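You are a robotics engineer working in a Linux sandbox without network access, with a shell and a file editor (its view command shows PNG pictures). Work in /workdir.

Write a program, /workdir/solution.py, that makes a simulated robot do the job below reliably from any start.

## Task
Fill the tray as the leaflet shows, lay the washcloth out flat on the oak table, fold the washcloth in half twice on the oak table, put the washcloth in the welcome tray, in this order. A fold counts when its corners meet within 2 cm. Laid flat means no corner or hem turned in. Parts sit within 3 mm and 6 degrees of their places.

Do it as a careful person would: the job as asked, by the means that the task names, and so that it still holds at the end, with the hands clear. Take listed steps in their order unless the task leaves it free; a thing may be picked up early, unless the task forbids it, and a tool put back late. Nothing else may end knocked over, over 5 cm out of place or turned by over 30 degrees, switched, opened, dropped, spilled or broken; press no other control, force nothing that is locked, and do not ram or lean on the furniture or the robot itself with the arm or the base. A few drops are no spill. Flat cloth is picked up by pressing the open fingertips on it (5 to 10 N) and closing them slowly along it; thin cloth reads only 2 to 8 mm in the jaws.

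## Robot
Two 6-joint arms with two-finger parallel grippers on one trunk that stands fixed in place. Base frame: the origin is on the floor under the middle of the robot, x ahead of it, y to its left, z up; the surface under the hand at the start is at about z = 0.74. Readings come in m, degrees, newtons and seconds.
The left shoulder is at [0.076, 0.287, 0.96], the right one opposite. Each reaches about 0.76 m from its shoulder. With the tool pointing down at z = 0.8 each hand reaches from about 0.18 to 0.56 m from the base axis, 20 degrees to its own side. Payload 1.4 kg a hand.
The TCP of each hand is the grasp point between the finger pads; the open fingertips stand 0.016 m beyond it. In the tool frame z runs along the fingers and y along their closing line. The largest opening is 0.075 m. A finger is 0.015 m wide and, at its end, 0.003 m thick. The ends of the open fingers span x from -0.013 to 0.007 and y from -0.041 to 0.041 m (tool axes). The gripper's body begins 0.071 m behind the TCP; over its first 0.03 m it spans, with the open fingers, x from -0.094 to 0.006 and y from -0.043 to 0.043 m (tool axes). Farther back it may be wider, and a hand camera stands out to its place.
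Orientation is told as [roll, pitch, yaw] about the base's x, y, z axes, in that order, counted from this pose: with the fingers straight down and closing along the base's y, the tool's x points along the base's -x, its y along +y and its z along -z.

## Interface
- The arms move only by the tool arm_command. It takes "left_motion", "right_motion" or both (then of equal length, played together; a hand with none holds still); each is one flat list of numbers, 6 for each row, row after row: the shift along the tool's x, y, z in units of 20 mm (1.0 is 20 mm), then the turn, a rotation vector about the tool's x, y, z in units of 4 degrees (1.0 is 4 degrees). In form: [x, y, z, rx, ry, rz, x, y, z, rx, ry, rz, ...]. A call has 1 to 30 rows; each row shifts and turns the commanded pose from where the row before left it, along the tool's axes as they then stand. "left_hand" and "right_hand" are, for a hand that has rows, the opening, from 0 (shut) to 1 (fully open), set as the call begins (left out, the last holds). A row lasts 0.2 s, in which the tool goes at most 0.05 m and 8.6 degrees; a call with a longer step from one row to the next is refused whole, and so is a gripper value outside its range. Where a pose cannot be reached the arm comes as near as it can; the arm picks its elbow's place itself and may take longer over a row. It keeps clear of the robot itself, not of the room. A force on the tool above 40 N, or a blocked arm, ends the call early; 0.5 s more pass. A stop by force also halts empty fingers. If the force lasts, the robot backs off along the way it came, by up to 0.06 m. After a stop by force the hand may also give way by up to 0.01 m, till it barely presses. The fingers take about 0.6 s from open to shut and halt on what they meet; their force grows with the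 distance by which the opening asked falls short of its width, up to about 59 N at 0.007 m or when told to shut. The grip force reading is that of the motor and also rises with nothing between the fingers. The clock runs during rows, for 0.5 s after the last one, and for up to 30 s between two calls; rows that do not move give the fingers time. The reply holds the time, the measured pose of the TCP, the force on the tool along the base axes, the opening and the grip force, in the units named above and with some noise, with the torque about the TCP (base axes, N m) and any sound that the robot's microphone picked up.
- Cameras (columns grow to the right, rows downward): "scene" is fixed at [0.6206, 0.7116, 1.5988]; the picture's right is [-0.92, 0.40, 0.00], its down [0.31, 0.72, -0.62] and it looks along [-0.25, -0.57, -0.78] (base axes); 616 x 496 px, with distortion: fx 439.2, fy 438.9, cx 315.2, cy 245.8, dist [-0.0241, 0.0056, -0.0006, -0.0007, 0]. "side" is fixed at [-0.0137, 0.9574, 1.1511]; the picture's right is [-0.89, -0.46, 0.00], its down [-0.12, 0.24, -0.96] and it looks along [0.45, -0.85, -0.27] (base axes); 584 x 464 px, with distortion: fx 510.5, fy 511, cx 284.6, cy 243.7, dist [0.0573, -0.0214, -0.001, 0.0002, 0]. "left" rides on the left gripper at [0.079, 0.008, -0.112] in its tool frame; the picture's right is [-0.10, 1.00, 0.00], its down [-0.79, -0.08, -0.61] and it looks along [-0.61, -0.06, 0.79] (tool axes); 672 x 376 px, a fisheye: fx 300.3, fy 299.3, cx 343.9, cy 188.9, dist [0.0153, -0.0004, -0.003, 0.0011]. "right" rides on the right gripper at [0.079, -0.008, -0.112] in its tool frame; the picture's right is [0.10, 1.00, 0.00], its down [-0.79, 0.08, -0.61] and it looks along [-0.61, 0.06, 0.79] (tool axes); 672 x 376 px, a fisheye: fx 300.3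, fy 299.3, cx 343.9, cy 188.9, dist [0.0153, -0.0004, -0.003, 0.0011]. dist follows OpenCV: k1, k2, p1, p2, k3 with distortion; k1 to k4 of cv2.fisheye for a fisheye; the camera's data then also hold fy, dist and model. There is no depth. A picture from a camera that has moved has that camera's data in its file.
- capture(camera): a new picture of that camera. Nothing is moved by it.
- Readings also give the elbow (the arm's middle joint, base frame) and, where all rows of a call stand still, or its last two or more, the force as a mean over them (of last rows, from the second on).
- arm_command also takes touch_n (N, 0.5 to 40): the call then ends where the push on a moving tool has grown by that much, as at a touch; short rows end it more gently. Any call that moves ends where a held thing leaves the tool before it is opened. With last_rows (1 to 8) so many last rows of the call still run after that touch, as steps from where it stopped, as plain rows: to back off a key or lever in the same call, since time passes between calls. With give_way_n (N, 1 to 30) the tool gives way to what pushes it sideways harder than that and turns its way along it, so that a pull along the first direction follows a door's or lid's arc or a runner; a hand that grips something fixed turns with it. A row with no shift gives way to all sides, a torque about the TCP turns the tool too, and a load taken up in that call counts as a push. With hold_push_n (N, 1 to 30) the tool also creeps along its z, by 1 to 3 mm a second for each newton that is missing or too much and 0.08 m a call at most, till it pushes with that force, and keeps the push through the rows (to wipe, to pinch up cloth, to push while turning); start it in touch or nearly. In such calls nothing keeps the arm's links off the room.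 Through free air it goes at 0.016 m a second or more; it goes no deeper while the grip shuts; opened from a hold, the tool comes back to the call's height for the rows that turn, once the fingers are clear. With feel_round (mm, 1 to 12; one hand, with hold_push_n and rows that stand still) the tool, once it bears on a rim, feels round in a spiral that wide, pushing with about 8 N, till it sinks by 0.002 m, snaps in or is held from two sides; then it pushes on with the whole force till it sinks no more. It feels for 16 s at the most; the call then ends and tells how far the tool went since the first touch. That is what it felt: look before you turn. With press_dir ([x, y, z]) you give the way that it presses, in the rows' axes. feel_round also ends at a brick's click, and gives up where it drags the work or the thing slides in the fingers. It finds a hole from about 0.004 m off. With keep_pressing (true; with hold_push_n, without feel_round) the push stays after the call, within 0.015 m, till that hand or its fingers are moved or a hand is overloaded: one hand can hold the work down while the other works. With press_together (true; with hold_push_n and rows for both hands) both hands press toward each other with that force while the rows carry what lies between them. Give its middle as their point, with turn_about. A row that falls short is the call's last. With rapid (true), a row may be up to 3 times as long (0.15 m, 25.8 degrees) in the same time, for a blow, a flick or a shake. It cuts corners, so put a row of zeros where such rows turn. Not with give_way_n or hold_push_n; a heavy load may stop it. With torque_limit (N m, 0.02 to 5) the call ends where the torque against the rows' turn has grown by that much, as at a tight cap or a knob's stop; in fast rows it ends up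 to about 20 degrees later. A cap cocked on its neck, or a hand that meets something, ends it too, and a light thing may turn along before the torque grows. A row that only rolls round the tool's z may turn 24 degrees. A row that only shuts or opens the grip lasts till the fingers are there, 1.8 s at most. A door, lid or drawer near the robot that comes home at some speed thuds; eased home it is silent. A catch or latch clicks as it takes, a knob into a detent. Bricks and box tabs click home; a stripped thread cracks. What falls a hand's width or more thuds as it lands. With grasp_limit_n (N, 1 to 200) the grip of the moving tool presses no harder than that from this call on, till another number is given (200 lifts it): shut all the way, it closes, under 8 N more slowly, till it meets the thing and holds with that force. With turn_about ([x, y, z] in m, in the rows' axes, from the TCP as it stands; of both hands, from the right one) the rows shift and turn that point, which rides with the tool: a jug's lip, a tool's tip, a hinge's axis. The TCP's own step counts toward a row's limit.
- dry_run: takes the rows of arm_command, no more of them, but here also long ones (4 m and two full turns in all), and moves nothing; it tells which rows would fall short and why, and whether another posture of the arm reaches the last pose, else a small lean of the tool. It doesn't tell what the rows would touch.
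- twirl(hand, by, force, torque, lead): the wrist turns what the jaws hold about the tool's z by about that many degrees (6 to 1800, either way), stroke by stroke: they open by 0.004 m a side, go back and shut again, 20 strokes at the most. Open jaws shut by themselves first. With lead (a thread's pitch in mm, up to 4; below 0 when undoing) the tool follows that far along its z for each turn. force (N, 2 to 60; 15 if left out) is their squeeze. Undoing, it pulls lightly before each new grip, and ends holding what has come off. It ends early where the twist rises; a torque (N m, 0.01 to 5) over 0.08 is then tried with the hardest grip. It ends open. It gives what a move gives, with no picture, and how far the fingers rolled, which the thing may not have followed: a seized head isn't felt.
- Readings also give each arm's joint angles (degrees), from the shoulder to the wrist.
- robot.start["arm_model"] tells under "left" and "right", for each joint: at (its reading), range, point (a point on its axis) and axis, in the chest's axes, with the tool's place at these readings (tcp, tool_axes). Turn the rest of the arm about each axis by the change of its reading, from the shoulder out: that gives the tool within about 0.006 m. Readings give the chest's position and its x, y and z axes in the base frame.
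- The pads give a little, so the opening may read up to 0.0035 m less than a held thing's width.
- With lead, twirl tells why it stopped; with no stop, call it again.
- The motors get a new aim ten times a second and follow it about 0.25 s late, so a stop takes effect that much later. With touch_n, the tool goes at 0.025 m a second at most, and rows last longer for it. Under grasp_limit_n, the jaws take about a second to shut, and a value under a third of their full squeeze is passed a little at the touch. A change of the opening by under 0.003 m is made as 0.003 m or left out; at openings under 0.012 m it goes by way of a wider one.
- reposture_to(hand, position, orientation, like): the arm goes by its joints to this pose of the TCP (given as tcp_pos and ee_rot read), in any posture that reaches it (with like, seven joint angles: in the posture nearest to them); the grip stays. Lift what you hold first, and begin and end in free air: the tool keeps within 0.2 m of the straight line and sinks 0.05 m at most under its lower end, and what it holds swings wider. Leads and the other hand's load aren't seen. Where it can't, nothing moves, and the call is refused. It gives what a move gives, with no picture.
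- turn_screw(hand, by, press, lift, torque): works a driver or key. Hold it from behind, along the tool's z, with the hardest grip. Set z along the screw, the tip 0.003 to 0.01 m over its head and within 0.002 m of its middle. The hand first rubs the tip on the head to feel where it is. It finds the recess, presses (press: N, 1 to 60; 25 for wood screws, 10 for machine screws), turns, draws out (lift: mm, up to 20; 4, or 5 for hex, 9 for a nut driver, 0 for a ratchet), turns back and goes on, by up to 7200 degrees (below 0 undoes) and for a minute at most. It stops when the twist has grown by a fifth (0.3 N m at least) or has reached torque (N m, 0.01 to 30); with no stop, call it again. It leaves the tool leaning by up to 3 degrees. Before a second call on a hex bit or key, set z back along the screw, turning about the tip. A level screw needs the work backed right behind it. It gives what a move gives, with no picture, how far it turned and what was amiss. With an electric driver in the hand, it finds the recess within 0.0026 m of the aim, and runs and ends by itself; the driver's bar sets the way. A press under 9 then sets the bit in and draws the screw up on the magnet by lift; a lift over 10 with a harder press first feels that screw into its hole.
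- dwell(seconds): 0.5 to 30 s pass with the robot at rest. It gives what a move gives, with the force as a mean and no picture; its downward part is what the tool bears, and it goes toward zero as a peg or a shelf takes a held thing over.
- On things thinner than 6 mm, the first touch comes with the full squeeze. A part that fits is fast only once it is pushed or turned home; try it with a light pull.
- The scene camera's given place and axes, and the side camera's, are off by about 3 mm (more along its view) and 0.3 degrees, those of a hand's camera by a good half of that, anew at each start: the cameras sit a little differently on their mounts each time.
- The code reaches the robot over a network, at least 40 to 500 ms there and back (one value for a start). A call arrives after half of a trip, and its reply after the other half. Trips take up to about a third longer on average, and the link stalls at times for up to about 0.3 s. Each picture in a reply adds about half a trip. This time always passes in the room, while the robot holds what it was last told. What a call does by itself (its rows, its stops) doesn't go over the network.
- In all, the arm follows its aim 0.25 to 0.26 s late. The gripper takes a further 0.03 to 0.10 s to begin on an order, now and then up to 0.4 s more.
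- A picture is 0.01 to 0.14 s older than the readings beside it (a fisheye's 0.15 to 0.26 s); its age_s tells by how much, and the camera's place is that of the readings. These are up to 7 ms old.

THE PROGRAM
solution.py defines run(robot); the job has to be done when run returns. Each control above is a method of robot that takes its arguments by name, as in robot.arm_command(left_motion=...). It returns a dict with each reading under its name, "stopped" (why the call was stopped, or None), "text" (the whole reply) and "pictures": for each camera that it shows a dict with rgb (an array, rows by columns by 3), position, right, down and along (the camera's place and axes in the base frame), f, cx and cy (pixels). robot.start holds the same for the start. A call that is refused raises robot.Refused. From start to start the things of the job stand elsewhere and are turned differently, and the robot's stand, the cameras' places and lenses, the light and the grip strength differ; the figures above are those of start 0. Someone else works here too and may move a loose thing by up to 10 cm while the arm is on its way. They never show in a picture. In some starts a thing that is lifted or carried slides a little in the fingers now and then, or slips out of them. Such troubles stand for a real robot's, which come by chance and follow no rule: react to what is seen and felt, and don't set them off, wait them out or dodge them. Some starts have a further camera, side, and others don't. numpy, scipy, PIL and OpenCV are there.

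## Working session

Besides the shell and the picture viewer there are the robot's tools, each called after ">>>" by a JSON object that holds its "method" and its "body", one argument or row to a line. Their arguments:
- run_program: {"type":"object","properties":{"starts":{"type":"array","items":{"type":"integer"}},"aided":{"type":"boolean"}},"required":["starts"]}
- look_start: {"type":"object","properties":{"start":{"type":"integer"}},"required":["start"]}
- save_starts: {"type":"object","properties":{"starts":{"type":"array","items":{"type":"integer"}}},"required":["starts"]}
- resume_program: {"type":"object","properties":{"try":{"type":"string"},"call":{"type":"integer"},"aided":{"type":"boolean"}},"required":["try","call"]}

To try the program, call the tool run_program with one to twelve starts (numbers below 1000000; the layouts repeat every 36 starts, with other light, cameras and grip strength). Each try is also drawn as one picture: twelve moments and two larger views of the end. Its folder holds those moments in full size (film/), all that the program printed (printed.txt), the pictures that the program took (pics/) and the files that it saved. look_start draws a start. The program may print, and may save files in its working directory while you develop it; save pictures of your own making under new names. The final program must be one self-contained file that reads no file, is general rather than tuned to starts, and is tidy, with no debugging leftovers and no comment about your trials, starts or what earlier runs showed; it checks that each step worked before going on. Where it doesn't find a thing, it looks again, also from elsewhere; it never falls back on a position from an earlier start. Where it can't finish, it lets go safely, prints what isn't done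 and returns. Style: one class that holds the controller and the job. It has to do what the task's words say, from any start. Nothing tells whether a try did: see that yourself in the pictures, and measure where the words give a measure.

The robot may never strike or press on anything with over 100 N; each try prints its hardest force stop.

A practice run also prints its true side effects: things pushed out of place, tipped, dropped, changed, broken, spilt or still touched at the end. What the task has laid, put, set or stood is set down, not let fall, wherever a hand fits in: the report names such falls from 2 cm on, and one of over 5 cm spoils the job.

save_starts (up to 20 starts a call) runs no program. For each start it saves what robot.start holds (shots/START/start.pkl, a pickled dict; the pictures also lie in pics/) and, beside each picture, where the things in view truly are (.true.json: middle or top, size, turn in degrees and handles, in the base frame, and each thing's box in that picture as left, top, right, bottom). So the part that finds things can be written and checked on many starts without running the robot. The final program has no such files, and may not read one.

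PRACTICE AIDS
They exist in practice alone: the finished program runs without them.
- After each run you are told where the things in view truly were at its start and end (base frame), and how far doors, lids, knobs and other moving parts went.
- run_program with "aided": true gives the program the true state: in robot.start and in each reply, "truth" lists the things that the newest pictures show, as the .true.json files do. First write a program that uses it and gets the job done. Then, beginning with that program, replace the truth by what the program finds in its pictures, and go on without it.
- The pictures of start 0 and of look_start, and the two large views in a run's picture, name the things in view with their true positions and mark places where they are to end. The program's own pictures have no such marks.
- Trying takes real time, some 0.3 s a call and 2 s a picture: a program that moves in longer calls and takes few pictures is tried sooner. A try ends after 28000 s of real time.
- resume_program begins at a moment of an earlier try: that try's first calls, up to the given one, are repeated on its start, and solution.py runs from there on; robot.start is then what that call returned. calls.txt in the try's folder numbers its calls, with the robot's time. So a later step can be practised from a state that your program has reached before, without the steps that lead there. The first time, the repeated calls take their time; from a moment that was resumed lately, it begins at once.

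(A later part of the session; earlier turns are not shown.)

```bash
cd /workdir/dev; cat src/c_sight.py src/d_plan.py src/e_reach.py
```

```text
    # ------------------------------------------------------------------ cameras

    @staticmethod
    def given_axes(picture):
        return Rotation.from_matrix(np.array([picture["right"], picture["down"], picture["along"]]).T).as_matrix()

    def camera_pose(self, hand, place, axes):
        offset, facing_axes = self.mount[hand]
        return place + axes @ offset, axes @ facing_axes

    def view_of(self, camera, picture):
        """A picture with its camera's true pose and a mask of the pixels that show the room."""
        view = dict(picture, camera=camera, place=np.array(picture["position"]), axes=self.given_axes(picture))
        view["free"] = np.ones(picture["rgb"].shape[:2], bool)
        if camera in HANDS:
            offset, facing_axes = self.mount[camera]
            tool_axes = view["axes"] @ facing_axes.T
            view["q"] = self.solve(camera, view["place"] - tool_axes @ offset, tool_axes)
            view["tool"] = self.true_pose(camera, view["q"])
            view["place"], view["axes"] = self.camera_pose(camera, *view["tool"])
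            view["free"] = self.free_pixels(camera, view.setdefault("width", self.width(camera)))
        return view

    def look(self, camera):
        return self.view_of(camera, self.robot.capture(camera=camera)["pictures"][camera])

    def free_pixels(self, hand, width):
        """Pixels of a hand's camera that lie inside its lens circle and beside its gripper."""
        lens = self.robot.start["pictures"][hand]
        view = dict(lens, place=self.mount[hand][0], axes=self.mount[hand][1])
        free = np.zeros(lens["rgb"].shape[:2], np.uint8)
        cv2.circle(free, (int(lens["cx"]), int(lens["cy"])), 322, 1, -1)
        blade = np.array([[0.007, 0.004, 0.014], [0.009, 0.008, -0.02], [0.010, 0.026, -0.06], [0.010, 0.029, -0.072],
                          [-0.07, 0.02, -0.072], [-0.07, 0, -0.07], [-0.02, 0, 0], [-0.007, 0, 0.016], [0.005, 0, 0.017]])
        for side in (-1, 1):
            outline = self.project(view, (blade + [0, width / 2, 0]) * [1, side, 1])
            cv2.fillPoly(free, [np.round(outline).astype(np.int32)], 0)
        cv2.rectangle(free, (150, 272), (550, free.shape[0]), 0, -1)
        return cv2.erode(free, np.ones((9, 9), np.uint8)) > 0

    @staticmethod
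    def project(view, points):
        """Pixels of points in the room."""
        local = (np.asarray(points, float) - view["place"]) @ view["axes"]
        x, y, z, k = local[..., 0], local[..., 1], local[..., 2], view["dist"]
        if view["model"] == "fisheye":
            r = np.hypot(x, y) + 1e-12
            angle = np.arctan2(r, z)
            a2 = angle * angle
            scale = angle * (1 + a2 * (k[0] + a2 * (k[1] + a2 * (k[2] + a2 * k[3])))) / r
            x, y = x * scale, y * scale
        else:
            x, y = x / np.maximum(z, 1e-3), y / np.maximum(z, 1e-3)
            r2 = np.minimum(x * x + y * y, 2)
            scale = 1 + r2 * (k[0] + r2 * (k[1] + r2 * k[4]))
            x, y = (x * scale + 2 * k[2] * x * y + k[3] * (r2 + 2 * x * x),
                    y * scale + k[2] * (r2 + 2 * y * y) + 2 * k[3] * x * y)
        return np.stack([view["f"] * x + view["cx"], view["fy"] * y + view["cy"]], -1)

    @staticmethod
    def rays(view, pixels):
        """Unit directions in the room of pixels."""
        flat = np.asarray(pixels, float).reshape(-1, 1, 2)
        lens = np.array([[view["f"], 0, view["cx"]], [0, view["fy"], view["cy"]], [0, 0, 1]])
        undo = cv2.fisheye.undistortPoints if view["model"] == "fisheye" else cv2.undistortPoints
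        plane = undo(flat, lens, np.array(view["dist"], float))[:, 0]
        return (unit(np.c_[plane, np.ones(len(plane))]) @ view["axes"].T).reshape(np.shape(pixels)[:-1] + (3,))

    def on_level(self, view, pixels, z):
        """Points at height z that pixels show."""
        rays = self.rays(view, pixels)
        return view["place"] + rays * ((z - view["place"][2]) / np.minimum(rays[..., 2:], -1e-3))

    @staticmethod
    def sample(image, pixels):
        """Interpolated values of an image at pixels of any shape; zero outside it."""
        shape = pixels.shape[:-1]
        flat = pixels.reshape(-1, 2).astype(np.float32)
        grid = np.resize(flat, (-(-len(flat) // 1024), 1024, 2))
        values = cv2.remap(image.astype(np.float32, copy=False), grid, None, cv2.INTER_LINEAR)
        return values.reshape((-1,) + image.shape[2:])[:len(flat)].reshape(shape + image.shape[2:])

    @staticmethod
    def level_grid(low, high, z, cell):
        """Points of a level raster; the first index runs along x, the second along y."""
        x, y = np.meshgrid(np.arange(low[0], high[0], cell), np.arange(low[1], high[1], cell), indexing="ij")
        return np.stack([x, y, np.full_like(x, z)], -1)

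    def tints(self, view):
        """Per pixel: redness, blueness and brightness, as logarithms relative to the oak."""
        if "tints" not in view:
            log = np.log(cv2.GaussianBlur(view["rgb"].astype(np.float32), (0, 0), 0.7) + 6)
            tints = np.dstack([log[..., 0] - log[..., 1], log[..., 2] - log[..., 1], log[..., 1]])
            pixels = self.project(view, self.level_grid((0.25, -0.45), (0.7, 0.6), TABLE, 0.01))
            found = self.sample(tints, pixels)[self.sample(view["free"], pixels) > 0.99]
            oak = found[(abs(found[:, 0] - 0.17) < 0.17) & (abs(found[:, 1] + 0.32) < 0.2) & (found[:, 2] > 4)]
            known = self.oak.setdefault(view["camera"], [])
            if len(oak) > 100:
                known.append(np.median(oak[oak[:, 2] >= np.percentile(oak[:, 2], 40)], 0))
            view["tints"] = tints - np.median(known or [(0.17, -0.3, 5.2)], 0).astype(np.float32)
        return view["tints"]

    # ------------------------------------------------------------------ the tray, and the arms' flaws

    def tray_points(self, local, tray=None):
        """Points of the tray's frame in the room."""
        x, y, yaw = self.tray if tray is None else tray
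        return np.asarray(local, float) @ turn([0, 0, yaw]).T + [x, y, TABLE]

    def tray_local(self, points):
        """Points of the room in the tray's frame."""
        return (points - self.tray_points([0, 0, 0])) @ turn([0, 0, self.tray[2]])

    @staticmethod
    def tray_edges():
        """Points on the edges of the tray's top, their directions off the top, and which are its outline."""
        points, normals, outer = [], [], []
        for (middle, half_x, half_y), sign, step in (((0, 0.1497, 0.1046), 1, 0.006), (BAY, -1, 0.006), (RECESS, -1, 0.004)):
            for nx, ny in ((1, 0), (-1, 0), (0, 1), (0, -1)):
                run = half_y if nx else half_x
                for t in np.linspace(0.004 - run, run - 0.004, int(2 * run / step)):
                    points.append([middle + nx * half_x + abs(ny) * t, ny * half_y + abs(nx) * t, TRAY_TOP])
                    normals.append([sign * nx, sign * ny, 0])
                    outer.append(sign > 0)
        for y, out in itertools.product(HOLE_Y, toward(np.arange(24) * 15.0)):
            points.append(HOLE_R * out + [HOLE_X, y, TRAY_TOP])
            normals.append(-out)
            outer.append(False)
        return np.array(points), np.array(normals, float), np.array(outer)

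    @staticmethod
    def slopes(view, blur):
        """Gradients of brightness and of redness, relative to the local level."""
        image = cv2.GaussianBlur(view["rgb"].astype(np.float32), (0, 0), blur)
        level = cv2.GaussianBlur(image, (0, 0), 6) + 8
        slope = np.stack([cv2.Sobel(image, cv2.CV_32F, 1, 0), cv2.Sobel(image, cv2.CV_32F, 0, 1)], -2) / (8 * level[..., None, :])
        return [slope @ np.float32(mix) * view["free"][..., None] for mix in ([0.4, 0.45, 0.15], [1.3, -1.7, -0.1])]

    def edge_pixels(self, view, points, normals, tangents):
        """Pixels of edge points and the unit normals of those edges in the picture."""
        pixels = self.project(view, points)
        along = self.project(view, points + 1e-3 * tangents) - pixels
        across = unit(along[:, ::-1] * [1, -1])
        off = self.project(view, points + 1e-3 * normals) - pixels
        return pixels, across * np.sign((off * across).sum(1))[:, None]

    @staticmethod
    def peaks(response, offsets):
        """Offset and strength of the best ridge in each column; strength 0 where it lies at an end."""
        best = (response * np.exp(-0.5 * (offsets[:, None] / offsets[-1]) ** 2)).argmax(0)
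        height = response[best, np.arange(response.shape[1])]
        weight = np.clip(response - 0.6 * height, 0, None) * (abs(offsets[:, None] - offsets[best]) <= 1.5)
        inside = (best > 0) & (best < len(offsets) - 1)
        return (weight * offsets[:, None]).sum(0) / (weight.sum(0) + 1e-9), height * inside

    def fit_to_tray(self, view, search=0.0, leeway=(0.015, 0.1)):
        """The camera pose under which the tray's edges match the picture, or None.

        search is how many degrees to hunt around first; leeway is the trust in the given pose (m, rad).
        """
        local, normals, outer = self.tray_edges()
        points, normals = self.tray_points(local), normals @ turn([0, 0, self.tray[2]]).T
        tangents = np.cross(normals, UP)
        against_table = outer & (((view["place"] - points) * normals).sum(1) < 0.01)
        fit = dict(view)

        def response(slopes, pixels, across):
            bright, red = (-(self.sample(slope, pixels) * across).sum(-1) for slope in slopes)
            return np.where(against_table, red, bright)

        if search:
            slopes, best = self.slopes(view, 2.0), -np.inf
            angles = np.radians(np.arange(-search, search + 0.1, 0.5))
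            for roll in np.radians(np.arange(-(search // 3), search // 3 + 1) * 2):
                trial = dict(view, axes=view["axes"] @ turn([0, 0, roll]))
                pixels, across = self.edge_pixels(trial, points, normals, tangents)
                du, dv = ((self.project(dict(trial, axes=trial["axes"] @ turn(d)), points) - pixels) / 0.01
                          for d in ([0.01, 0, 0], [0, 0.01, 0]))
                shifted = pixels + angles[:, None, None, None] * du + angles[:, None, None] * dv
                score = np.tanh(response(slopes, shifted, across) / 0.05).sum(-1)
                if score.max() > best:
                    i, j = np.unravel_index(score.argmax(), score.shape)
                    best, fit["axes"] = score.max(), trial["axes"] @ turn([angles[i], angles[j], 0])
        slopes = self.slopes(view, 0.8)
        prior = np.diag(np.repeat(leeway, 3) ** -2.0)
        for reach in (7, 5, 4, 3, 2.5, 2, 2):
            pixels, across = self.edge_pixels(fit, points, normals, tangents)
            offsets = np.arange(-reach, reach + 0.01, 0.25)
            miss, strength = self.peaks(response(slopes, pixels + offsets[:, None, None] * across, across), offsets)
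            seen = self.sample(view["free"], pixels) > 0.99
            usable = seen & (strength > 0.025)
            effect = np.stack([((self.project(dict(fit, place=fit["place"] + d[:3], axes=turn(d[3:]) @ fit["axes"]), points)
                                 - pixels) * across).sum(1) / 1e-4 for d in np.eye(6) * 1e-4], 1)
            drift = np.r_[fit["place"] - view["place"], twist(fit["axes"] @ view["axes"].T)]
            weight = usable * 2.0
            for _ in range(6):
                information = effect.T @ (effect * weight[:, None])
                change = np.linalg.solve(information + prior, effect.T @ (weight * miss) - prior @ drift)
                rest = miss - effect @ change
                weight = 2 * usable / (1 + (4 * rest / reach) ** 2)
            fit["place"], fit["axes"] = fit["place"] + change[:3], turn(change[3:]) @ fit["axes"]
        fit["information"], fit["matched"], fit["seen"] = information, (usable & (abs(rest) < 1)).sum(), seen.sum()
        return fit if fit["matched"] > max(70, 0.45 * fit["seen"]) else None

    def spot_tray(self, view):
        """Rough x, y and yaw of the tray from its colour and its dark holes, or None."""
        cell = 0.005
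        grid = self.level_grid((0.1, -0.65), (0.85, 0.35), TABLE + TRAY_TOP, cell)
        pixels = self.project(view, grid)
        red, blue, bright = np.moveaxis(self.sample(self.tints(view), pixels), -1, 0)
        seen = self.sample(view["free"], pixels) > 0.99
        teak = (red > 0.16) & (red < 0.62) & (blue < -0.03) & (bright > -1.7)
        oak = (abs(red) < 0.1) & (abs(blue) < 0.15) & (bright > -0.6)
        x, y = np.meshgrid(np.arange(-44, 45) * cell, np.arange(-44, 45) * cell, indexing="ij")
        best = (0.3, None)
        for yaw in np.radians(np.arange(-30, 31, 3)):
            beyond = np.maximum(abs(x * np.cos(yaw) + y * np.sin(yaw)) - TRAY_HALF[0], abs(y * np.cos(yaw) - x * np.sin(yaw)) - TRAY_HALF[1])
            inside, ring = np.float32(beyond < 0), np.float32((beyond > 0.005) & (beyond < 0.035))
            score = (cv2.filter2D(np.float32(teak & seen) - np.float32(oak & seen), -1, inside / inside.sum())
                     + cv2.filter2D(np.float32(oak & seen) - np.float32(teak & seen), -1, 0.5 * ring / ring.sum()))
            if score.max() > best[0]:
                best = score.max(), np.r_[grid.reshape(-1, 3)[score.argmax(), :2], yaw]
        return best[1]

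    def learn_from(self, view, search=0.0):
        """Fit a hand's picture to the tray and keep it for the calibration."""
        fit = self.fit_to_tray(view, search)
        if fit is not None:
            spread = 4 * np.linalg.inv(fit["information"] + np.eye(6)) + np.diag([0.0005] * 3 + [0.0012] * 3) ** 2
            frame = turn([0, 0, self.tray[2]])
            self.sightings.append(dict(
                hand=view["camera"], q=view["q"], place=frame.T @ (fit["place"] - self.tray_points([0, 0, 0])),
                axes=frame.T @ fit["axes"], weight=np.linalg.cholesky(np.linalg.inv(spread)).T))
        return fit

    def calibrate(self):
        """The flaws of both arms and the tray's pose that best explain all sightings of the tray."""
        count = len(FLAW_MEAN)
        groups = {hand: {key: np.array([s[key] for s in self.sightings if s["hand"] == hand])
                         for key in ("q", "place", "axes", "weight")} for hand in HANDS}

        def residuals(x):
            parts = [x[3:]]
            for k, (hand, group) in enumerate(groups.items()):
                if len(group["q"]):
                    flaw = FLAW_MEAN + FLAW_SPREAD * x[3 + k * count:3 + (k + 1) * count]
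                    place, axes = self.camera_pose(hand, *self.true_pose(hand, group["q"], flaw))
                    seen_axes = turn([0, 0, x[2]]) @ group["axes"]
                    miss = np.c_[self.tray_points(group["place"], x[:3]) - place, twist(seen_axes @ axes.transpose(0, 2, 1))]
                    parts.append((group["weight"] @ miss[..., None]).ravel())
            return np.concatenate(parts)

        start = np.concatenate([self.tray] + [(self.flaw[hand] - FLAW_MEAN) / FLAW_SPREAD for hand in HANDS])
        scale = np.r_[0.005, 0.005, 0.01, np.ones(2 * count)]
        x = optimize.least_squares(residuals, start, x_scale=scale, loss="soft_l1", f_scale=2.5, max_nfev=12).x
        self.tray = x[:3]
        for k, hand in enumerate(HANDS):
            self.flaw[hand] = FLAW_MEAN + FLAW_SPREAD * x[3 + k * count:3 + (k + 1) * count]

    # ------------------------------------------------------------------ keeping clear

    def body(self, hand, q, width):
        """Centres and radii of balls that cover the hand and the arm at these joint readings."""
        place, axes = self.true_pose(hand, q)
        shoulder, elbow, end, wrist = self.chain(hand, q)[2]
        finger = FINGER + [0, width / 2, 0]
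        local = np.concatenate([finger, finger * [1, -1, 1], BALLS[:, :3]])
        points = place[..., None, :] + local @ np.swapaxes(axes, -1, -2)
        links = np.stack([elbow + share * (end - elbow) for share in (0, 0.25, 0.5, 0.75, 1)], -2)
        return np.concatenate([points, links], -2), np.r_[np.zeros(2 * len(finger)), BALLS[:, 3], np.full(5, 0.045)]

    def ground(self, points):
        """Distance from points to the table and the tray."""
        height = points[..., 2] - TABLE
        if self.tray is None:
            return height
        local = self.tray_local(points)
        solid = np.maximum((abs(local[..., :2]) - TRAY_HALF).max(-1), height - TRAY_TOP)
        bay = np.maximum((abs(local[..., :2] - (BAY[0], 0)) - BAY[1:]).max(-1), BAY_FLOOR - height)
        return np.minimum(height, np.maximum(solid, -bay))

    def gap(self, points, skip=()):
        """Distance from points to the things that are known to stand on the table."""
        gaps = np.ones(points.shape[:-1])
        for name, thing in self.things.items():
            for x, y, radius, top in thing["posts"] * (name not in skip):
                gaps = np.minimum(gaps, np.maximum(np.hypot(points[..., 0] - x, points[..., 1] - y) - radius, points[..., 2] - top))
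        return gaps

    def trunk(self, hand, q, points):
        """Distance from the points of an arm's body to the robot's plate and pole and to both upper arms."""
        x, y, z = np.moveaxis(points, -1, 0)
        beyond = np.stack([x, abs(y), z], -1) - PLATE
        gaps = np.minimum(size(np.clip(beyond, 0, None)) + np.minimum(beyond.max(-1), 0), np.hypot(x, y) - 0.01)
        own = self.upper_arm(hand, q, points)
        own[..., -5:] = 1
        return np.minimum(np.minimum(gaps, own), self.upper_arm(OTHER[hand], self.joints(OTHER[hand]), points) - 0.035)

    def upper_arm(self, hand, q, points):
        """Distance from points to an arm's base and upper arm."""
        shoulder, elbow = (joint[..., None, :] for joint in self.chain(hand, q)[2][:2])
        along = np.clip(((points - shoulder) * unit(elbow - shoulder)).sum(-1, keepdims=True), 0, self.arm[hand]["upper"])
        base = self.arm[hand]["base"]
        return np.minimum(size(points - shoulder - along * unit(elbow - shoulder)) - 0.035,
                          np.maximum(size(points[..., :2] - base[:2]) - 0.06, points[..., 2] - base[2] - 0.02))

    def room(self, hand, q, width=None, skip=(), low=False):
        """Free distance round an arm at these joint readings; below zero where it touches or cannot go.

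        Unless low, it has to keep above everything that may stand on the table.
        """
        points, radii = self.body(hand, q, self.width(hand) if width is None else width)
        if low:
            ground = self.ground(points)
            gaps = np.where((radii == 0) & (ground > 0), 1, ground)
        else:
            gaps = points[..., 2] - TABLE - CLUTTER
        gaps = np.minimum(gaps, self.gap(points, skip))
        gaps = np.minimum(gaps, self.backdrop + 0.25 * (points[..., 2] - TABLE) - points[..., 0])
        room = (np.minimum(gaps, self.trunk(hand, q, points) - GUARD) - radii).min(-1)
        for posture in self.shunned[hand]:
            room = np.where(abs(q - posture)[..., :5].max(-1) < 0.1, -1, room)
        if "arm" not in skip:
            other = OTHER[hand]
            room = np.minimum(room, self.apart((points, radii), self.body(other, self.joints(other), self.width(other))) - 0.05)
        return np.minimum(room, (self.slack(hand, q) - 1.5) / 100)

    @staticmethod
    def apart(one, other):
        """Least distance between two bodies."""
        coarse = np.r_[1, 9, 16, 24, 30, 32, 36, 38:49]
        spans = size(one[0][..., coarse, None, :] - other[0][..., None, coarse, :])
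        return (spans - one[1][coarse, None] - other[1][coarse]).min((-1, -2))

    def route(self, hand, goal, step=0.04, below=0.0, skip=()):
        """A free joint track to a posture, arching over what is in the way; None if there is none."""
        start = self.solve(hand, *self.aim[hand])
        share = np.linspace(0, 1, 41)[:, None]
        arch = np.sin(np.pi * share) ** 0.7
        for rise, fold, swing in itertools.product((0, 0.12, 0.25, 0.4, 0.6), (0, -0.3, 0.3), (0, -0.4)):
            track = start + share * (goal - start) + arch * [swing, -rise, fold, 0, 0, 0]
            room = self.room(hand, track, skip=skip)
            place, axes = self.true_pose(hand, track)
            if below:
                room = np.minimum(room, place[:, 2] - below - TABLE - CLUTTER + 0.01)
            if room[-1] > -0.005 and room.min() >= min(0.02, room[0] - 0.002, room[-1] - 0.002):
                rows = np.r_[0, np.cumsum(self.strides(place, axes, step, min(7.5, 250 * step)) + 1e-6)]
                return self.resample(np.linspace(0, rows[-1], int(rows[-1]) + 2)[1:], rows, track)
        return None

    def travel(self, hand, goal, grip=None, **options):
        """Take an arm to a posture through free air; the other one makes way unless it is at work."""
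        track = self.route(hand, goal, **options)
        if track is None and OTHER[hand] not in self.busy:
            self.park(OTHER[hand])
            track = self.route(hand, goal, **options)
        if track is None:
            raise RuntimeError(f"no free way for the {hand} arm")
        if self.play({hand: track}, None if grip is None else {hand: grip}):
            raise RuntimeError(f"the {hand} arm was stopped on its way")

    def rest(self, hand):
        """The posture in which an arm is out of the way."""
        side = self.arm[hand]["side"]
        return self.solve(hand, np.array([0.25, -0.5 * side, 1.02]), facing(-45 * side, -10))

    def park(self, hand):
        if not np.allclose(self.joints(hand), self.rest(hand), atol=0.1):
            track = self.route(hand, self.rest(hand))
            if track is None or self.play({hand: track}):
                raise RuntimeError(f"the {hand} arm cannot get out of the way")

    # ------------------------------------------------------------------ choosing where to look from

    def vantage(self, hand, points, distance, slant, unlike, differ, count=2500):
        """A posture whose camera shows the points from about this far and this many degrees off the vertical.

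        unlike holds earlier views to differ from, by a chord of directions. Returns its cost, the posture and the share of the points shown.
        """
        points = np.asarray(points, float).reshape(-1, 3)
        middle, dice = points.mean(0), self.dice
        offset, facing_axes = self.mount[hand]
        lens = dict(self.robot.start["pictures"][hand], place=np.zeros(3), axes=np.eye(3))
        free = cv2.erode(np.pad(self.free_pixels(hand, JAW).astype(np.uint8), 1), np.ones((25, 25), np.uint8))[1:-1, 1:-1]
        pixels = dice.permutation(np.argwhere(free[::4, ::4]))[:count, ::-1] * 4.0
        out = heading(middle - self.arm[hand]["base"])
        tilt = facing(out, dice.uniform(-60, 25, count), dice.uniform(-35, 35, count))
        axes = tilt @ turn(dice.uniform(-2, 2, count)[:, None] * UP)
        sight = ((axes @ facing_axes) @ self.rays(lens, pixels)[..., None])[..., 0]
        far = dice.uniform(0.85, 1.5, count)
        q = self.joints_for(hand, middle - sight * (distance * far)[:, None] - axes @ offset, axes)
        cost = abs(np.degrees(np.arccos(-sight[:, 2])) - slant) / 40 + abs(np.log(far)) * 1.5
        cost += abs(q - self.joints(hand)).max(1) * 0.1
        for view in unlike:
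            cost += np.clip(1 - size(sight - unit(middle - view["place"])) / differ, 0, 1) * differ / 0.6
            if view["camera"] == hand:
                cost += 0.5 * np.clip(1 - abs(q[:, 5] - view["q"][5]), 0, 1)
        usable = self.slack(hand, q) > 4
        if not usable.any():
            return np.inf, None, 0.0
        q, cost = q[usable], cost[usable]
        place, axes = self.camera_pose(hand, *self.true_pose(hand, q))
        shown = self.sample(free, self.project(dict(lens, place=place[:, None], axes=axes), points)).mean(1)
        cost += 4 * (1 - shown)
        order = np.argsort(cost)[:300]
        line = middle + unit(place[order] - middle)[:, None] * np.arange(0.04, 0.2, 0.015)[:, None]
        blocked = self.gap(line)
        if OTHER[hand] in self.busy:
            balls, radii = self.body(OTHER[hand], self.joints(OTHER[hand]), self.width(OTHER[hand]))
            blocked = np.minimum(blocked, (size(line[..., None, :] - balls) - radii).min(-1))
        cost[order] += 1.5 * ramp(blocked.min(1), 0.015, 0)
        order = order[self.room(hand, q[order], JAW, skip=["arm"] * (OTHER[hand] not in self.busy)) > 0.02]
        order = order[np.argsort(cost[order])]
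        return (cost[order[0]], q[order[0]], shown[order[0]]) if len(order) else (np.inf, None, 0.0)

    def observe(self, hands, points, distance, slant=0.0, unlike=(), differ=0.6):
        """Take the better placed of these hands to where its camera shows the points, and look; None if neither can."""
        for _ in range(3):
            options = {hand: self.vantage(hand, points, distance, slant, unlike, differ) for hand in hands if hand not in self.busy}
            hand = min(options, key=lambda hand: options[hand][0] + 0.2 * (hand != self.last_moved))
            _, q, shown = options[hand]
            if shown < 0.3:
                break
            try:
                if OTHER[hand] not in self.busy:
                    self.park(OTHER[hand])
                self.travel(hand, q, JAW)
                return self.look(hand)
            except RuntimeError:
                self.shunned[hand].append(q)
        return None

    @staticmethod
    def patch(middle, half, z=TABLE):
        """Points that span a level square or rectangle."""
        return spot(middle, z) + np.array(list(itertools.product((-1, 0, 1), (-1, 0, 1), [0]))) * spot(np.ones(2) * half, 0)

    def find_tray(self):
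        """Rough pose of the tray, from the first pictures or else from a look round."""
        views = [self.view_of(name, picture) for name, picture in self.robot.start["pictures"].items() if name != "side"]
        views.sort(key=lambda view: view["camera"] != "scene")
        for view in views:
            self.tray = self.spot_tray(view)
            if self.tray is not None:
                return
        for hand, y in (("right", -0.25), ("left", 0.1), ("right", -0.45)):
            view = self.observe([hand], self.patch((0.45, y), 0.2), 0.45, 15)
            self.tray = view and self.spot_tray(view)
            if self.tray is not None:
                return
        raise RuntimeError("the tray is not to be seen")

    def get_bearings(self):
        """Look at the tray from many postures of each arm, to learn where it is and how the arms err."""
        self.find_tray()
        self.backdrop = self.tray[0] + 0.34
        views = []
        for hand in ("right", "left"):
            fitted = []
            for attempt in range(12):
                outline = self.tray_points([[x, y, TRAY_TOP] for x in (-0.14, 0, 0.14) for y in (-0.1, 0, 0.1)])
                view = self.observe([hand], outline, (0.3, 0.22)[attempt % 2], (20, 35, 10)[attempt % 3], fitted)
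                if view is None:
                    continue
                if not self.sightings:
                    rough = self.spot_tray(view)
                    self.tray = self.tray if rough is None else rough
                if self.learn_from(view, 3 if fitted else 7) is not None:
                    self.calibrate()
                    fitted.append(view)
                if len(fitted) == 6:
                    break
            else:
                raise RuntimeError(f"the {hand} camera cannot make out the tray")
            views += fitted
        return [self.view_of(view["camera"], view) for view in views]

    def eased(self, hand, place, axes, width=0.02, skip=("arm",)):
        """The least tilt of these tool axes with which a hand is comfortable at a place."""
        tilts = np.array([lean * toward(way) for lean in range(0, 76, 5) for way in range(0, 360, 30)])
        options = turn(np.radians(tilts)) @ axes
        q = self.joints_for(hand, np.asarray(place, float), options)
        room = self.room(hand, q, width, skip, low=True)
        cost = size(tilts) + 4 * np.clip(10 - self.slack(hand, q), 0, None) + 15 * ramp(room, 0.015, 0.005) + 1000 * (room < 0.005)
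        return options[cost.argmin()]

    def bearing(self, hand, q, force):
        """Joint aims with which the tool, held up at these readings, pushes with this force."""
        tips = [place + TIP * axes[..., 2] for place, axes, *_ in (self.chain(hand, q), self.chain(hand, q + 1e-4 * np.eye(6)))]
        return q + (tips[1] - tips[0]) @ force / 1e-4 / STIFFNESS
```

```bash
cd /workdir/dev; cat src/f_find.py; cat devtools.py; cat exp/cloth.py exp/parts.py exp/lib.py build.py
```

```text
    # ------------------------------------------------------------------ finding the parts

    def likeness(self, view, name):
        """Per pixel, from 0 to 1: how much it has the colour of a thing."""
        known = view.setdefault("likeness", {})
        if name not in known:
            red, blue, bright = np.moveaxis(self.tints(view), -1, 0)
            off_wood = red + blue
            if name == "yellow flask":
                like = ramp(-off_wood, 0.12, 0.3) * ramp(red, 0.05, 0.15)
            elif name == "pink flask":
                like = ramp(off_wood, 0.18, 0.38) * ramp(red - blue, 0, 0.15) * ramp(blue, -0.25, -0.1)
            elif name == "blue flask":
                like = ramp(blue - red, 0.25, 0.45) * ramp(off_wood, 0.35, 0.25) * ramp(bright, -0.1, -0.4)
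            elif name == "soap":
                like = ramp(-off_wood, 0.07, 0.18) * ramp(red, 0.08, 0)
            elif name == "flower":
                like = ramp(-off_wood, 0.15, 0.35) * ramp(red, -0.05, -0.2)
            elif name == "cloth":
                like = ramp(off_wood, 0.3, 0.5) * ramp(blue - red, 0.05, 0.2) * ramp(blue, 0.25, 0.4)
            elif name == "vase":
                around = cv2.morphologyEx(bright, cv2.MORPH_CLOSE, np.ones((91, 91), np.uint8))
                like = ramp(around - bright, 0.35, 0.7) * ramp(red, 0.25, 0.15) * ramp(abs(off_wood), 0.3, 0.2) * ramp(blue - red, 0.55, 0.4)
            else:
                like = ramp(abs(off_wood), 0.25, 0.15) * ramp(abs(red), 0.3, 0.2)
            known[name] = np.float32(like)
        return known[name]

    def pinholes(self, view):
        """Per pixel, from 0 to 1: how much it is a small dark hole in a lighter face."""
        if "pinholes" not in view:
            bright = np.ascontiguousarray(self.tints(view)[..., 2])
            lines = [np.ones((1, 15)), np.ones((15, 1)), np.eye(11), np.eye(11)[::-1]]
            around = np.min([cv2.morphologyEx(bright, cv2.MORPH_CLOSE, np.uint8(line)) for line in lines], 0)
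            view["pinholes"] = cv2.dilate(np.float32(ramp(around - bright, 0.15, 0.6)), np.ones((5, 5), np.uint8))
        return view["pinholes"]

    def mark(self, view, name, place, axes, reach):
        """A part's mark: its point, the shift in pixels at which a picture shows it, and how it stands out (-inf if out of sight)."""
        height, radius, tint = PARTS[name]["mark"]
        point = place + height * axes[:, 2]
        sight = unit(view["place"] - point)
        if sight @ axes[:, 2] < 0.15 or not self.in_sight(view, point[None])[0]:
            return point, np.zeros(2), -np.inf
        circle = radius * toward(np.arange(12) * 30.0)[:, :2] @ np.linalg.svd([sight if name == "flower" else axes[:, 2]])[2][1:]
        marks = np.linspace(-reach, reach, 2 * int(min(2 * reach, 16)) + 1)
        shifts = np.stack(np.meshgrid(marks, marks), -1).reshape(-1, 1, 2)
        image = np.ascontiguousarray(self.tints(view)[..., tint])
        inner, outer = (self.sample(image, self.project(view, point + ring) + shifts)
                        for ring in (np.concatenate([0.2 * circle[::3], 0.6 * circle]), 1.5 * circle))
        depth = np.partition(outer, 2, axis=1)[:, 2] - inner.mean(1)
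        weight = np.clip(depth - 0.6 * depth.max(), 1e-9, None) * (size(shifts[:, 0] - shifts[depth.argmax()]) < 5)
        return point, weight @ shifts[:, 0] / weight.sum(), depth.max()

    def outline(self, view, name, place, axes):
        """Where a part's tinted surface ends in a picture: points, outward normals and lengths; and its facets."""
        part = PARTS[name]
        points = place + part["mesh"] @ axes.T
        pixels = self.project(view, points)
        after, beside = np.roll(points, -1, 1), np.roll(pixels, -1, 1)
        one, two = beside[1:] - pixels[:-1], pixels[1:] - beside[:-1]
        area = (one[..., 1] * two[..., 0] - one[..., 0] * two[..., 1]) / 2
        shown = np.int8((area > 0) & part["tinted"][:, None])
        rings, sides = np.diff(np.pad(shown, ((1, 1), (0, 0))), axis=0), np.roll(shown, 1, 1) - shown
        middles = np.concatenate([((points + after) / 2)[rings != 0], ((points[:-1] + points[1:]) / 2)[sides != 0]])
        along = np.concatenate([((beside - pixels) * rings[..., None])[rings != 0],
                                ((pixels[1:] - pixels[:-1]) * sides[..., None])[sides != 0]])
        facets = ((points[:-1] + after[1:]) / 2)[shown > 0]
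        lengths, areas = size(along), area[shown > 0]
        if part["crown"] is not None and (view["place"] - place) @ axes[:, 2] > part["crown"][0, 2]:
            cover = np.zeros(view["free"].shape, np.float32)
            cv2.fillConvexPoly(cover, cv2.convexHull(np.int32(self.project(view, place + part["crown"] @ axes.T))), 1)
            lengths = lengths * (1 - self.sample(cover, self.project(view, middles)))
            areas = areas * (1 - self.sample(cover, self.project(view, facets)))
        return middles, unit(along[:, ::-1] * [-1, 1]), lengths * self.in_sight(view, middles), facets, areas * self.in_sight(view, facets)

    def in_sight(self, view, points):
        """Which points are in a picture's free pixels and neither behind the tray nor inside the seated vase."""
        if "open" not in view:
            view["open"] = np.float32(view["free"])
        rays = view["place"] - points
        rise = (TABLE + TRAY_TOP - points[:, 2:]) / np.maximum(rays[:, 2:], 1e-3)
        local = self.tray_local(points + rise * rays)
        over_tray = (abs(local[:, :2]) < TRAY_HALF).all(1) & ~(abs(local[:, :2] - (BAY[0], 0)) < BAY[1:]).all(1)
        hidden = over_tray & (rise[:, 0] > 0)
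        if "vase" in self.seated:
            within = points - self.seat("vase")[0]
            hidden |= (size(within[:, :2]) < 0.012) & (within[:, 2] < VASE_HEIGHT - 0.0005)
        return (self.sample(view["open"], self.project(view, points)) > 0.99) & ~hidden

    def steps(self, view, name, pixels, normals, reach):
        """How far along the normals a part's edge lies from these pixels, and how clear it is."""
        if "smooth" not in view:
            view["smooth"] = cv2.GaussianBlur(view["rgb"].astype(np.float32), (0, 0), 0.7)
        offsets = np.linspace(-reach, reach, 25)
        half = max(0.75, reach / 6)
        inner, outer = (pixels + (offsets + shift)[:, None, None] * normals for shift in (-half, half))
        colours = [self.sample(view["smooth"], side) for side in (inner, outer)]
        response = size(colours[0] - colours[1]) / (size(colours[0] + colours[1]).mean(0) / 2 + 20)
        mix = PARTS[name]["mix"]
        if mix is not None:
            fall = (self.sample(self.tints(view), inner) - self.sample(self.tints(view), outer)) @ np.float32(mix)
            response = np.sqrt(response * np.clip(fall, 0, None))
            if reach > 3:
                response *= 0.2 + 0.8 * self.sample(self.likeness(view, name), inner - 1.5 * normals)
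        return self.peaks(response, offsets)

    def evidence(self, view, name, place, axes, reach):
        """Points of a part's outline and mark, directions in the picture, how far off they show, their sizes and clearness."""
        points, normals, lengths = self.outline(view, name, place, axes)[:3]
        miss = strength = np.zeros(len(points))
        if lengths.sum() > 10:
            miss, strength = self.steps(view, name, self.project(view, points), normals, reach)
        rows = [(points, normals, miss, np.minimum(lengths, 8), ramp(strength, 0.02, 0.08))]
        if PARTS[name]["mark"]:
            point, shift, depth = self.mark(view, name, place, axes, reach)
            if np.isfinite(depth):
                rows.append(([point] * 2, np.eye(2), shift, np.full(2, 6 / size(point - view["place"])), np.full(2, ramp(depth, 0.2, MARKED))))
        return [np.concatenate(column) for column in zip(*rows)]

    def fit_part(self, views, name, place, axes, leeway, reaches=(10, 6, 4, 2.5, 2)):
        """The pose near a guess at which a part's outline matches the pictures, and how well it does (0 to 1).

        leeway holds, as columns, the shifts and turns by which the guess may be off.
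        """
        pivot = PARTS[name]["balls"][:, :3].mean(0)
        middle, first, moved = place + axes @ pivot, axes, np.zeros(leeway.shape[1])
        if not views:
            return place, axes, 0.0
        for reach in reaches:
            rows = []
            for view in views:
                points, normals, miss, lengths, clear = self.evidence(view, name, place, axes, reach)
                shifts = leeway[:3].T[:, None] + np.cross(leeway[3:].T[:, None], points - place - axes @ pivot)
                effect = ((self.project(view, points + 0.01 * shifts) - self.project(view, points)) * normals).sum(-1).T / 0.01
                rows.append((effect, miss, lengths, lengths * clear))
            effect, miss, lengths, weight = (np.concatenate(column) for column in zip(*rows))
            trust = weight
            for _ in range(4):
                change = np.linalg.solve(effect.T @ (effect * trust[:, None] / 8) + np.eye(len(moved)), effect.T @ (trust * miss / 8) - moved)
                rest = miss - effect @ change
                trust = weight / (1 + (3 * rest / reach) ** 2)
            moved += change
            axes = turn(leeway[3:] @ moved) @ first
            place = middle + leeway[:3] @ moved - axes @ pivot
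        filled = np.array([18.0, 30.0])
        for view in views:
            facets, areas = self.outline(view, name, place, axes)[3:]
            if len(facets):
                filled += areas @ self.sample(self.likeness(view, name), self.project(view, facets)), areas.sum()
        return place, axes, float(weight @ ramp(abs(rest), 1.6, 0.8) / max(lengths.sum(), 40) * ramp(filled[0] / filled[1], 0.1, 0.6))

    @staticmethod
    def resting(name, axes, shift=0.01, settle=0.0):
        """The leeway of a part that rests on a level face; settle lets it sink, rise and lean."""
        spins = PARTS[name]["square"] or abs(axes[2, 2]) < 0.9
        return np.diag([shift, shift, 0.0007 + settle, 0.005 + 15 * settle, 0.005 + 15 * settle, 0.3 * spins + 1e-6])

    def floor(self, xy):
        """Height of the table, the tray's top or the bay's floor at a spot."""
        local = self.tray_local(spot(xy, TABLE))
        if (abs(local[:2] - (BAY[0], 0)) < BAY[1:]).all():
            return TABLE + BAY_FLOOR
        return TABLE + TRAY_TOP * (abs(local[:2]) < TRAY_HALF).all()

    @staticmethod
    def attitudes(name, fallen):
        """The axes with which a part may rest."""
        upright = [turn(np.radians(yaw) * UP) for yaw in (range(0, 90 if name == "block" else 180, 22) if PARTS[name]["square"] else [0])]
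        if name == "soap":
            return upright + [axes @ turn([np.pi / 2, 0, 0]) for axes in upright * fallen]
        lean = turn([0, np.radians(75 if name == "flower" else 90), 0])
        lies = name == "flower" or fallen and name != "block"
        upright += [turn([np.pi, 0, 0])] * (fallen and name == "flower")
        return upright + [turn(np.radians(yaw) * UP) @ lean for yaw in range(0, 360 * lies, 15 if name == "flower" else 30)]

    def candidates(self, views, name, count=3):
        """Spots on the table at which the pictures agree in showing the colour of a part."""
        cell = 0.005
        heights = {"vase": (0.022, 0.036), "flower": (0.012,), "soap": (0.016,), "block": (0.028,)}.get(name, (0.012, 0.053))
        grid = self.level_grid((0.15, -0.6), (0.82, 0.42), TABLE, cell)
        votes, seen = np.zeros((2, len(heights)) + grid.shape[:2])
        for view, (k, height) in itertools.product(views, enumerate(heights)):
            pixels = self.project(view, grid + height * UP)
            like = self.pinholes(view) if name == "block" else self.likeness(view, name)
            weight = (self.sample(view["free"], pixels) > 0.99) * np.minimum(1, 0.35 / size(grid - view["place"])) ** 2
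            found = self.sample(cv2.GaussianBlur(like, (0, 0), 1.5), pixels)
            if name != "block":
                found = ndimage.gaussian_filter(found, 0.8) - ndimage.uniform_filter(found, 17)
            votes[k] += weight * found
            seen[k] += weight
        score = (votes / (seen + 0.15)).mean(0)
        if name == "block":
            score *= (abs(self.tray_local(grid)[..., :2]) > TRAY_HALF).any(-1)
        spots = []
        for _ in range(count):
            best = grid.reshape(-1, 3)[score.argmax()]
            if score.max() > 0.04:
                spots.append(best)
            score[size(grid - best) < 0.04] = 0
        return spots

    def open_end(self, views, place, axes):
        """The vase's pose, turned over if the pictures show its bore at the other end, and whether they show the bore."""
        poses = [(place, axes), (place + VASE_HEIGHT * axes[:, 2], axes * [1, -1, -1])]
        depths = [max(self.mark(view, "vase", *pose, 6)[2] for view in views) for pose in poses]
        if max(depths) > MARKED:
            return *poses[np.argmax(depths)], True
        return *poses[int(np.isfinite(depths[0]))], False

    def find(self, views, name, fallen=False):
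        """The best pose of a part in these pictures with its match; None if nothing is like it."""
        part, found = PARTS[name], []
        pivot = part["balls"][:, :3].mean(0)
        for guess in self.candidates(views, name, 6 if name in ("vase", "block") else 3):
            showing = [view for view in views if self.in_sight(view, guess + np.array([[0, 0, 0.03]]))[0]]
            showing = sorted(showing, key=lambda view: size(view["place"] - guess))[:4]
            trials = []
            for axes in self.attitudes(name, fallen) * bool(showing):
                mesh = part["mesh"] @ axes.T
                tinted = mesh[:-1][part["tinted"]].mean((0, 1))
                place = spot(guess - tinted, self.floor(guess) - mesh[..., 2].min())
                trials.append(self.fit_part(showing[:2], name, place, axes, self.resting(name, axes), (14, 8, 4)))
            for place, axes, _ in sorted(trials, key=lambda trial: -trial[2])[:3] * 4:
                spin = turn(self.dice.normal(0, 0.25) * UP)
                place, axes = place + axes @ pivot - spin @ axes @ pivot + spot(self.dice.normal(0, 0.008, 2), 0), spin @ axes
                trials.append(self.fit_part(showing[:2], name, place, axes, self.resting(name, axes), (14, 8, 4)))
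            for place, axes, _ in sorted(trials, key=lambda trial: -trial[2])[:3]:
                place, axes, _ = self.fit_part(showing, name, place, axes, self.resting(name, axes), (6, 4, 2.5, 2))
                matches = [self.fit_part([view], name, place, axes, self.resting(name, axes) / 5, (4, 2.5, 2))[2] for view in showing]
                match = np.mean(sorted(matches)[-3:])
                if name == "block":
                    match *= 0.3 + 0.7 * ramp(max(self.mark(view, name, place, axes, 4)[2] for view in showing), 0.2, MARKED)
                if name == "vase":
                    place, axes, sure = self.open_end(showing, place, axes)
                    match *= 1 if sure else 0.6 if fallen else 0.3
                found.append((place, axes, match * (0.85 if name == "soap" and abs(axes[2, 2]) < 0.9 else 1)))
        return max(found, key=lambda trial: trial[2], default=None)
import pickle, time, traceback, copy
NAMES = {'yellow flask': 'monoi flask', 'pink flask': 'lotion flask', 'blue flask': 'bath salts flask', 'vase': 'bud vase', 'flower': 'tiare flower', 'soap': 'guest soap', 'block': 'flower block'}
HALF = {'vase': .024, 'flower': .0335, 'soap': .012, 'block': .014}


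def view_truth(H, name):
    T = H.spy.log[-1].get("truth") or {}
    if NAMES[name] in T and "welcome tray" in H.spy.truth:
        t = H.spy.truth["welcome tray"]
        return H.tray_points((np.array(T[NAMES[name]]["centre"]) - spot(t["centre"], TABLE)) @ turn([0, 0, np.radians(t["yaw"] + 90)]))



RESUME = None


class Spy:
    """Development only: logs every call."""

    def __init__(self, robot):
        self.inner, self.start, self.log, self.calls = robot, robot.start, [], 0
        self.truth = {}
        self.note(robot.start)

    def note(self, reply):
        fresh = {t["name"] + (" top" if "top" in t else ""): t for t in reply.get("truth") or []}
        self.truth.update(fresh)
        return fresh

    def __getattr__(self, name):
        def call(**args):
            self.calls += 1
            try:
                reply = getattr(self.inner, name)(**args)
            except Exception as error:
                self.log.append(dict(n=self.calls, kind=name, args=args, error=str(error)))
                raise
            self.log.append(dict(n=self.calls, kind=name, args=args, truth=self.note(reply),
                                 reply={k: v for k, v in reply.items() if k not in ("pictures", "truth", "arm_model")}))
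            return reply
        call.__name__ = name
        return self.inner.Refused if name == "Refused" else call


class Dev(Housekeeper):
    def __init__(self, robot):
        spy = Spy(robot)
        self.spy, self.tag = spy, ""
        self.notes = open("notes.txt", "w")
        self.first_truth = robot.start.get("truth")
        super().__init__(spy)

    def say(self, *what):
        text = " ".join(np.array2string(w, precision=4, suppress_small=True, max_line_width=200) if isinstance(w, np.ndarray)
                        else f"{w:.4g}" if isinstance(w, float) else str(w) for w in what)
        print(f"[{self.spy.calls} t={self.now['t']:.0f}]", text, file=self.notes, flush=True)

    def look(self, camera):
        view = super().look(camera)
        self.spy.log[-1].update(tag=self.tag, flaw={h: f.copy() for h, f in self.flaw.items()}, width=view.get("width"),
                                tray=None if self.tray is None else np.array(self.tray), camera=camera, mind=self.mind())
        view["n"] = self.spy.calls
        return view

    def mind(self):
        return copy.deepcopy({k: v for k, v in self.__dict__.items() if k in ("things", "seated", "load", "busy", "tray", "site", "edge")})

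    def take(self, plan):
        self.tag = "take " + plan["name"]
        return super().take(plan)

    def insert(self, plan):
        self.tag = "seat " + plan["name"]
        return super().insert(plan)

    def set_down(self, plan, **k):
        self.tag = "lay " + plan["name"]
        return super().set_down(plan, **k)

    def true_offset(self, name):
        """truth: centre of a part from its seat, mm, and tilt"""
        T = self.spy.truth
        if NAMES[name] not in T: return None
        t = T["welcome tray"]
        c = (np.array(T[NAMES[name]]["centre"]) - spot(t["centre"], TABLE)) @ turn([0, 0, np.radians(t["yaw"] + 90)])
        return np.r_[(c - PARTS[name]["seat"] - HALF.get(name, .039) * UP) * 1000, T[NAMES[name]]["tilt"]].round()

    def sink(self, hand, depth):
        before = self.true_offset(self.load["name"]) if self.load and self.tag[:4] == "seat" else None
        super().sink(hand, depth)
        if before is not None: self.say("   true", before, "->", self.true_offset(self.load["name"]))

    def search(self, name):
        self.tag = "search " + name
        self.say("search", name)
        return super().search(name)

    def track(self, view, name, *a):
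        was = self.things[name]["place"]
        ok = super().track(view, name, *a)
        t = view_truth(self, name)
        self.say("  track", name, ok, ((self.things[name]["place"] - was) * 1000).round(1), "err", None if t is None else ((self.things[name]["place"] + self.things[name]["axes"][:, 2] * HALF.get(name, 0.039) - t) * 1000).round(1))
        return ok

    def check_load(self, *views):
        was = dict(self.load)
        super().check_load(*views)
        self.say("  load", len(views), ((self.load["place"] - was["place"]) * 1000).round(1), np.degrees(twist(self.load["axes"] @ was["axes"].T)).round(1), "w", self.width(was["hand"]) * 1000)

    def play(self, tracks, grip=None, **options):
        mind, first = self.mind(), len(self.spy.log)
        result = super().play(tracks, grip, **options)
        self.spy.log[first].update(mind=mind)
        self.spy.log[-1].update(tag=self.tag, aim=dict(self.aim), pose={h: self.pose(h) for h in HANDS})
        return result

    def own(self, p):
        T = [t for t in self.first_truth if t["name"] == "welcome tray" and "top" in t][0]["top"]
        return self.tray_points(np.array(p, float) - [T[0] + 0.047, T[1], TABLE])

    def corners(self, camera="scene"):
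        self.look(camera)
        return self.own(self.spy.truth["washcloth"]["own_corners"])

    def report(self, what, outline=None, *more):
        C = self.corners()
        if outline is not None:
            self.spy.log[-1].update(outline=outline, cloth_views=[v["n"] for v in self.cloth_views])
        self.spy.log[-1].update(report=what, corners=C)
        self.say(what, *more, "open", self.spy.truth["washcloth"]["lies_open"], "area", "" if outline is None else enclosed(outline) / CLOTH ** 2,
                 ((C - [0, 0, TABLE]) * 1000).round().astype(int).tolist())

    def state(self, hand, what=""):
        p, R = self.pose(hand)
        self.say(what, hand, "pos", p, "aim-read", (self.aim[hand][0] - self.reading(hand)[0]) * 1000, "F", np.array(self.now[hand + "_ft_force"]),
                 "w", self.width(hand) * 1000, "gf", self.now[hand + "_grip_force"], self.now["stopped"])

    def dump(self):
        state = {k: v for k, v in self.__dict__.items() if k not in ("robot", "spy", "notes", "now")}
        pickle.dump(dict(log=self.spy.log, state=state, start={k: v for k, v in self.spy.start.items()}), open("log.pkl", "wb"))
        print("cpu", round(time.process_time(), 1), "t", self.now["t"], "calls", self.spy.calls)

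    def restore(self, run, call):
        old = pickle.load(open(f"/workdir/runs/{run}/log.pkl", "rb"))
        self.spy.start = old["start"]
        self.spy.truth = {}
        for key in ("arm", "mount", "flaw", "tray", "sightings", "first_truth", "oak", "backdrop"):
            if key in old["state"]:
                setattr(self, key, old["state"][key])
        self.__dict__.update([e for e in old["log"] if e["n"] <= call + 1 and "mind" in e][-1]["mind"] if "oak" in old["state"] else {})
        self.aim = dict([e for e in old["log"] if e["n"] <= call and "aim" in e][-1]["aim"])
        self.spy.log = [dict(e, kind="old " + e["kind"]) for e in old["log"] if e["n"] <= call]


def run(robot):
    if RESUME:
        first, now = pickle.load(open(f"/workdir/runs/{RESUME[0]}/log.pkl", "rb"))["start"], robot.start

        class Shim:
            start = first

            def __getattr__(self, name):
                return getattr(robot, name)
        keeper = Dev(Shim())
        keeper.now = now
        keeper.restore(*RESUME)
        keeper.spy.calls = RESUME[1]
    else:
        keeper = Dev(robot)
    try:
        experiment(keeper)
    except Exception:
        print("\n".join(l for l in traceback.format_exc().splitlines() if not l.startswith("    "))[-500:])
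    finally:
        keeper.dump()
def experiment(H):
    H.tag = "cal"
    H.patience = 6
    views = H.get_bearings()
    H.tag = "survey"
    H.survey(views)
    H.find_site(views)
    H.say("edge", H.edge, H.edge - H.tray[0], H.site)
    H.tag = "flatten"
    corners = H.flatten()
    print("flat", H.spy.truth["washcloth"]["lies_open"], "t", H.now["t"])
    H.tag = "fold1"
    H.fold_over(corners)
    outline = H.see_cloth(H.patch((0.43, H.site[1]), (0.1, 0.17)), 0.008)
    H.report("fold1", outline, H.box(outline)[3:]); print("fold1", spread_of(H)[:2])
    H.tag = "fold2"
    H.fold_across(outline)
    outline = H.see_cloth(H.patch((0.43, H.site[1] + 0.07), 0.1), 0.012)
    H.report("fold2", outline, H.box(outline)[3:]); print("fold2", spread_of(H))
    H.tag = "stow"
    H.stow(outline)
    outline = H.see_cloth(H.patch(H.tray_points([BAY[0], 0, 0]), 0.11), 0.018)
    H.report("stowed", outline, H.box(outline)[3:]); print("stowed", spread_of(H))
def experiment(H):
    H.tag = "cal"
    H.patience = 5
    views = H.get_bearings()
    H.tag = "survey"
    H.survey(views)
    H.say("missing", [n for n in PARTS if n not in H.things])
    order = [name for name in PARTS if "seat" in PARTS[name]]
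    for k in range(len(order) - 1, 0, -1):
        H.fill(order[k], order[:k])
    for name in order:
        try:
            H.fill(name)
        except RuntimeError as e:
            H.say("GAVE UP", e)
    H.park("right")
    H.look("scene")
    print("seated", len(H.seated), *[f"{n[:4]} {H.true_offset(n).astype(int)}" for n in list(PARTS)[:6]])
def spread_of(H):
    C = H.corners()[:, :2]
    return (np.sort(size(C[:, None] - C)[np.triu_indices(4, 1)]) * 1000).round().astype(int)
import glob,sys
src=''.join(open(f).read() for f in sorted(glob.glob('/workdir/dev/src/*.py')))
open('/workdir/dev/job.py','w').write(src)
if len(sys.argv)>1:
    if sys.argv[1]!='final': src+='\n\n'+open('/workdir/dev/devtools.py').read()+'\n\n'+open('/workdir/dev/exp/lib.py').read()+'\n\n'+open('/workdir/dev/exp/'+sys.argv[1]+'.py').read()
    open('/workdir/solution.py','w').write(src)
    compile(src,'solution.py','exec')
```

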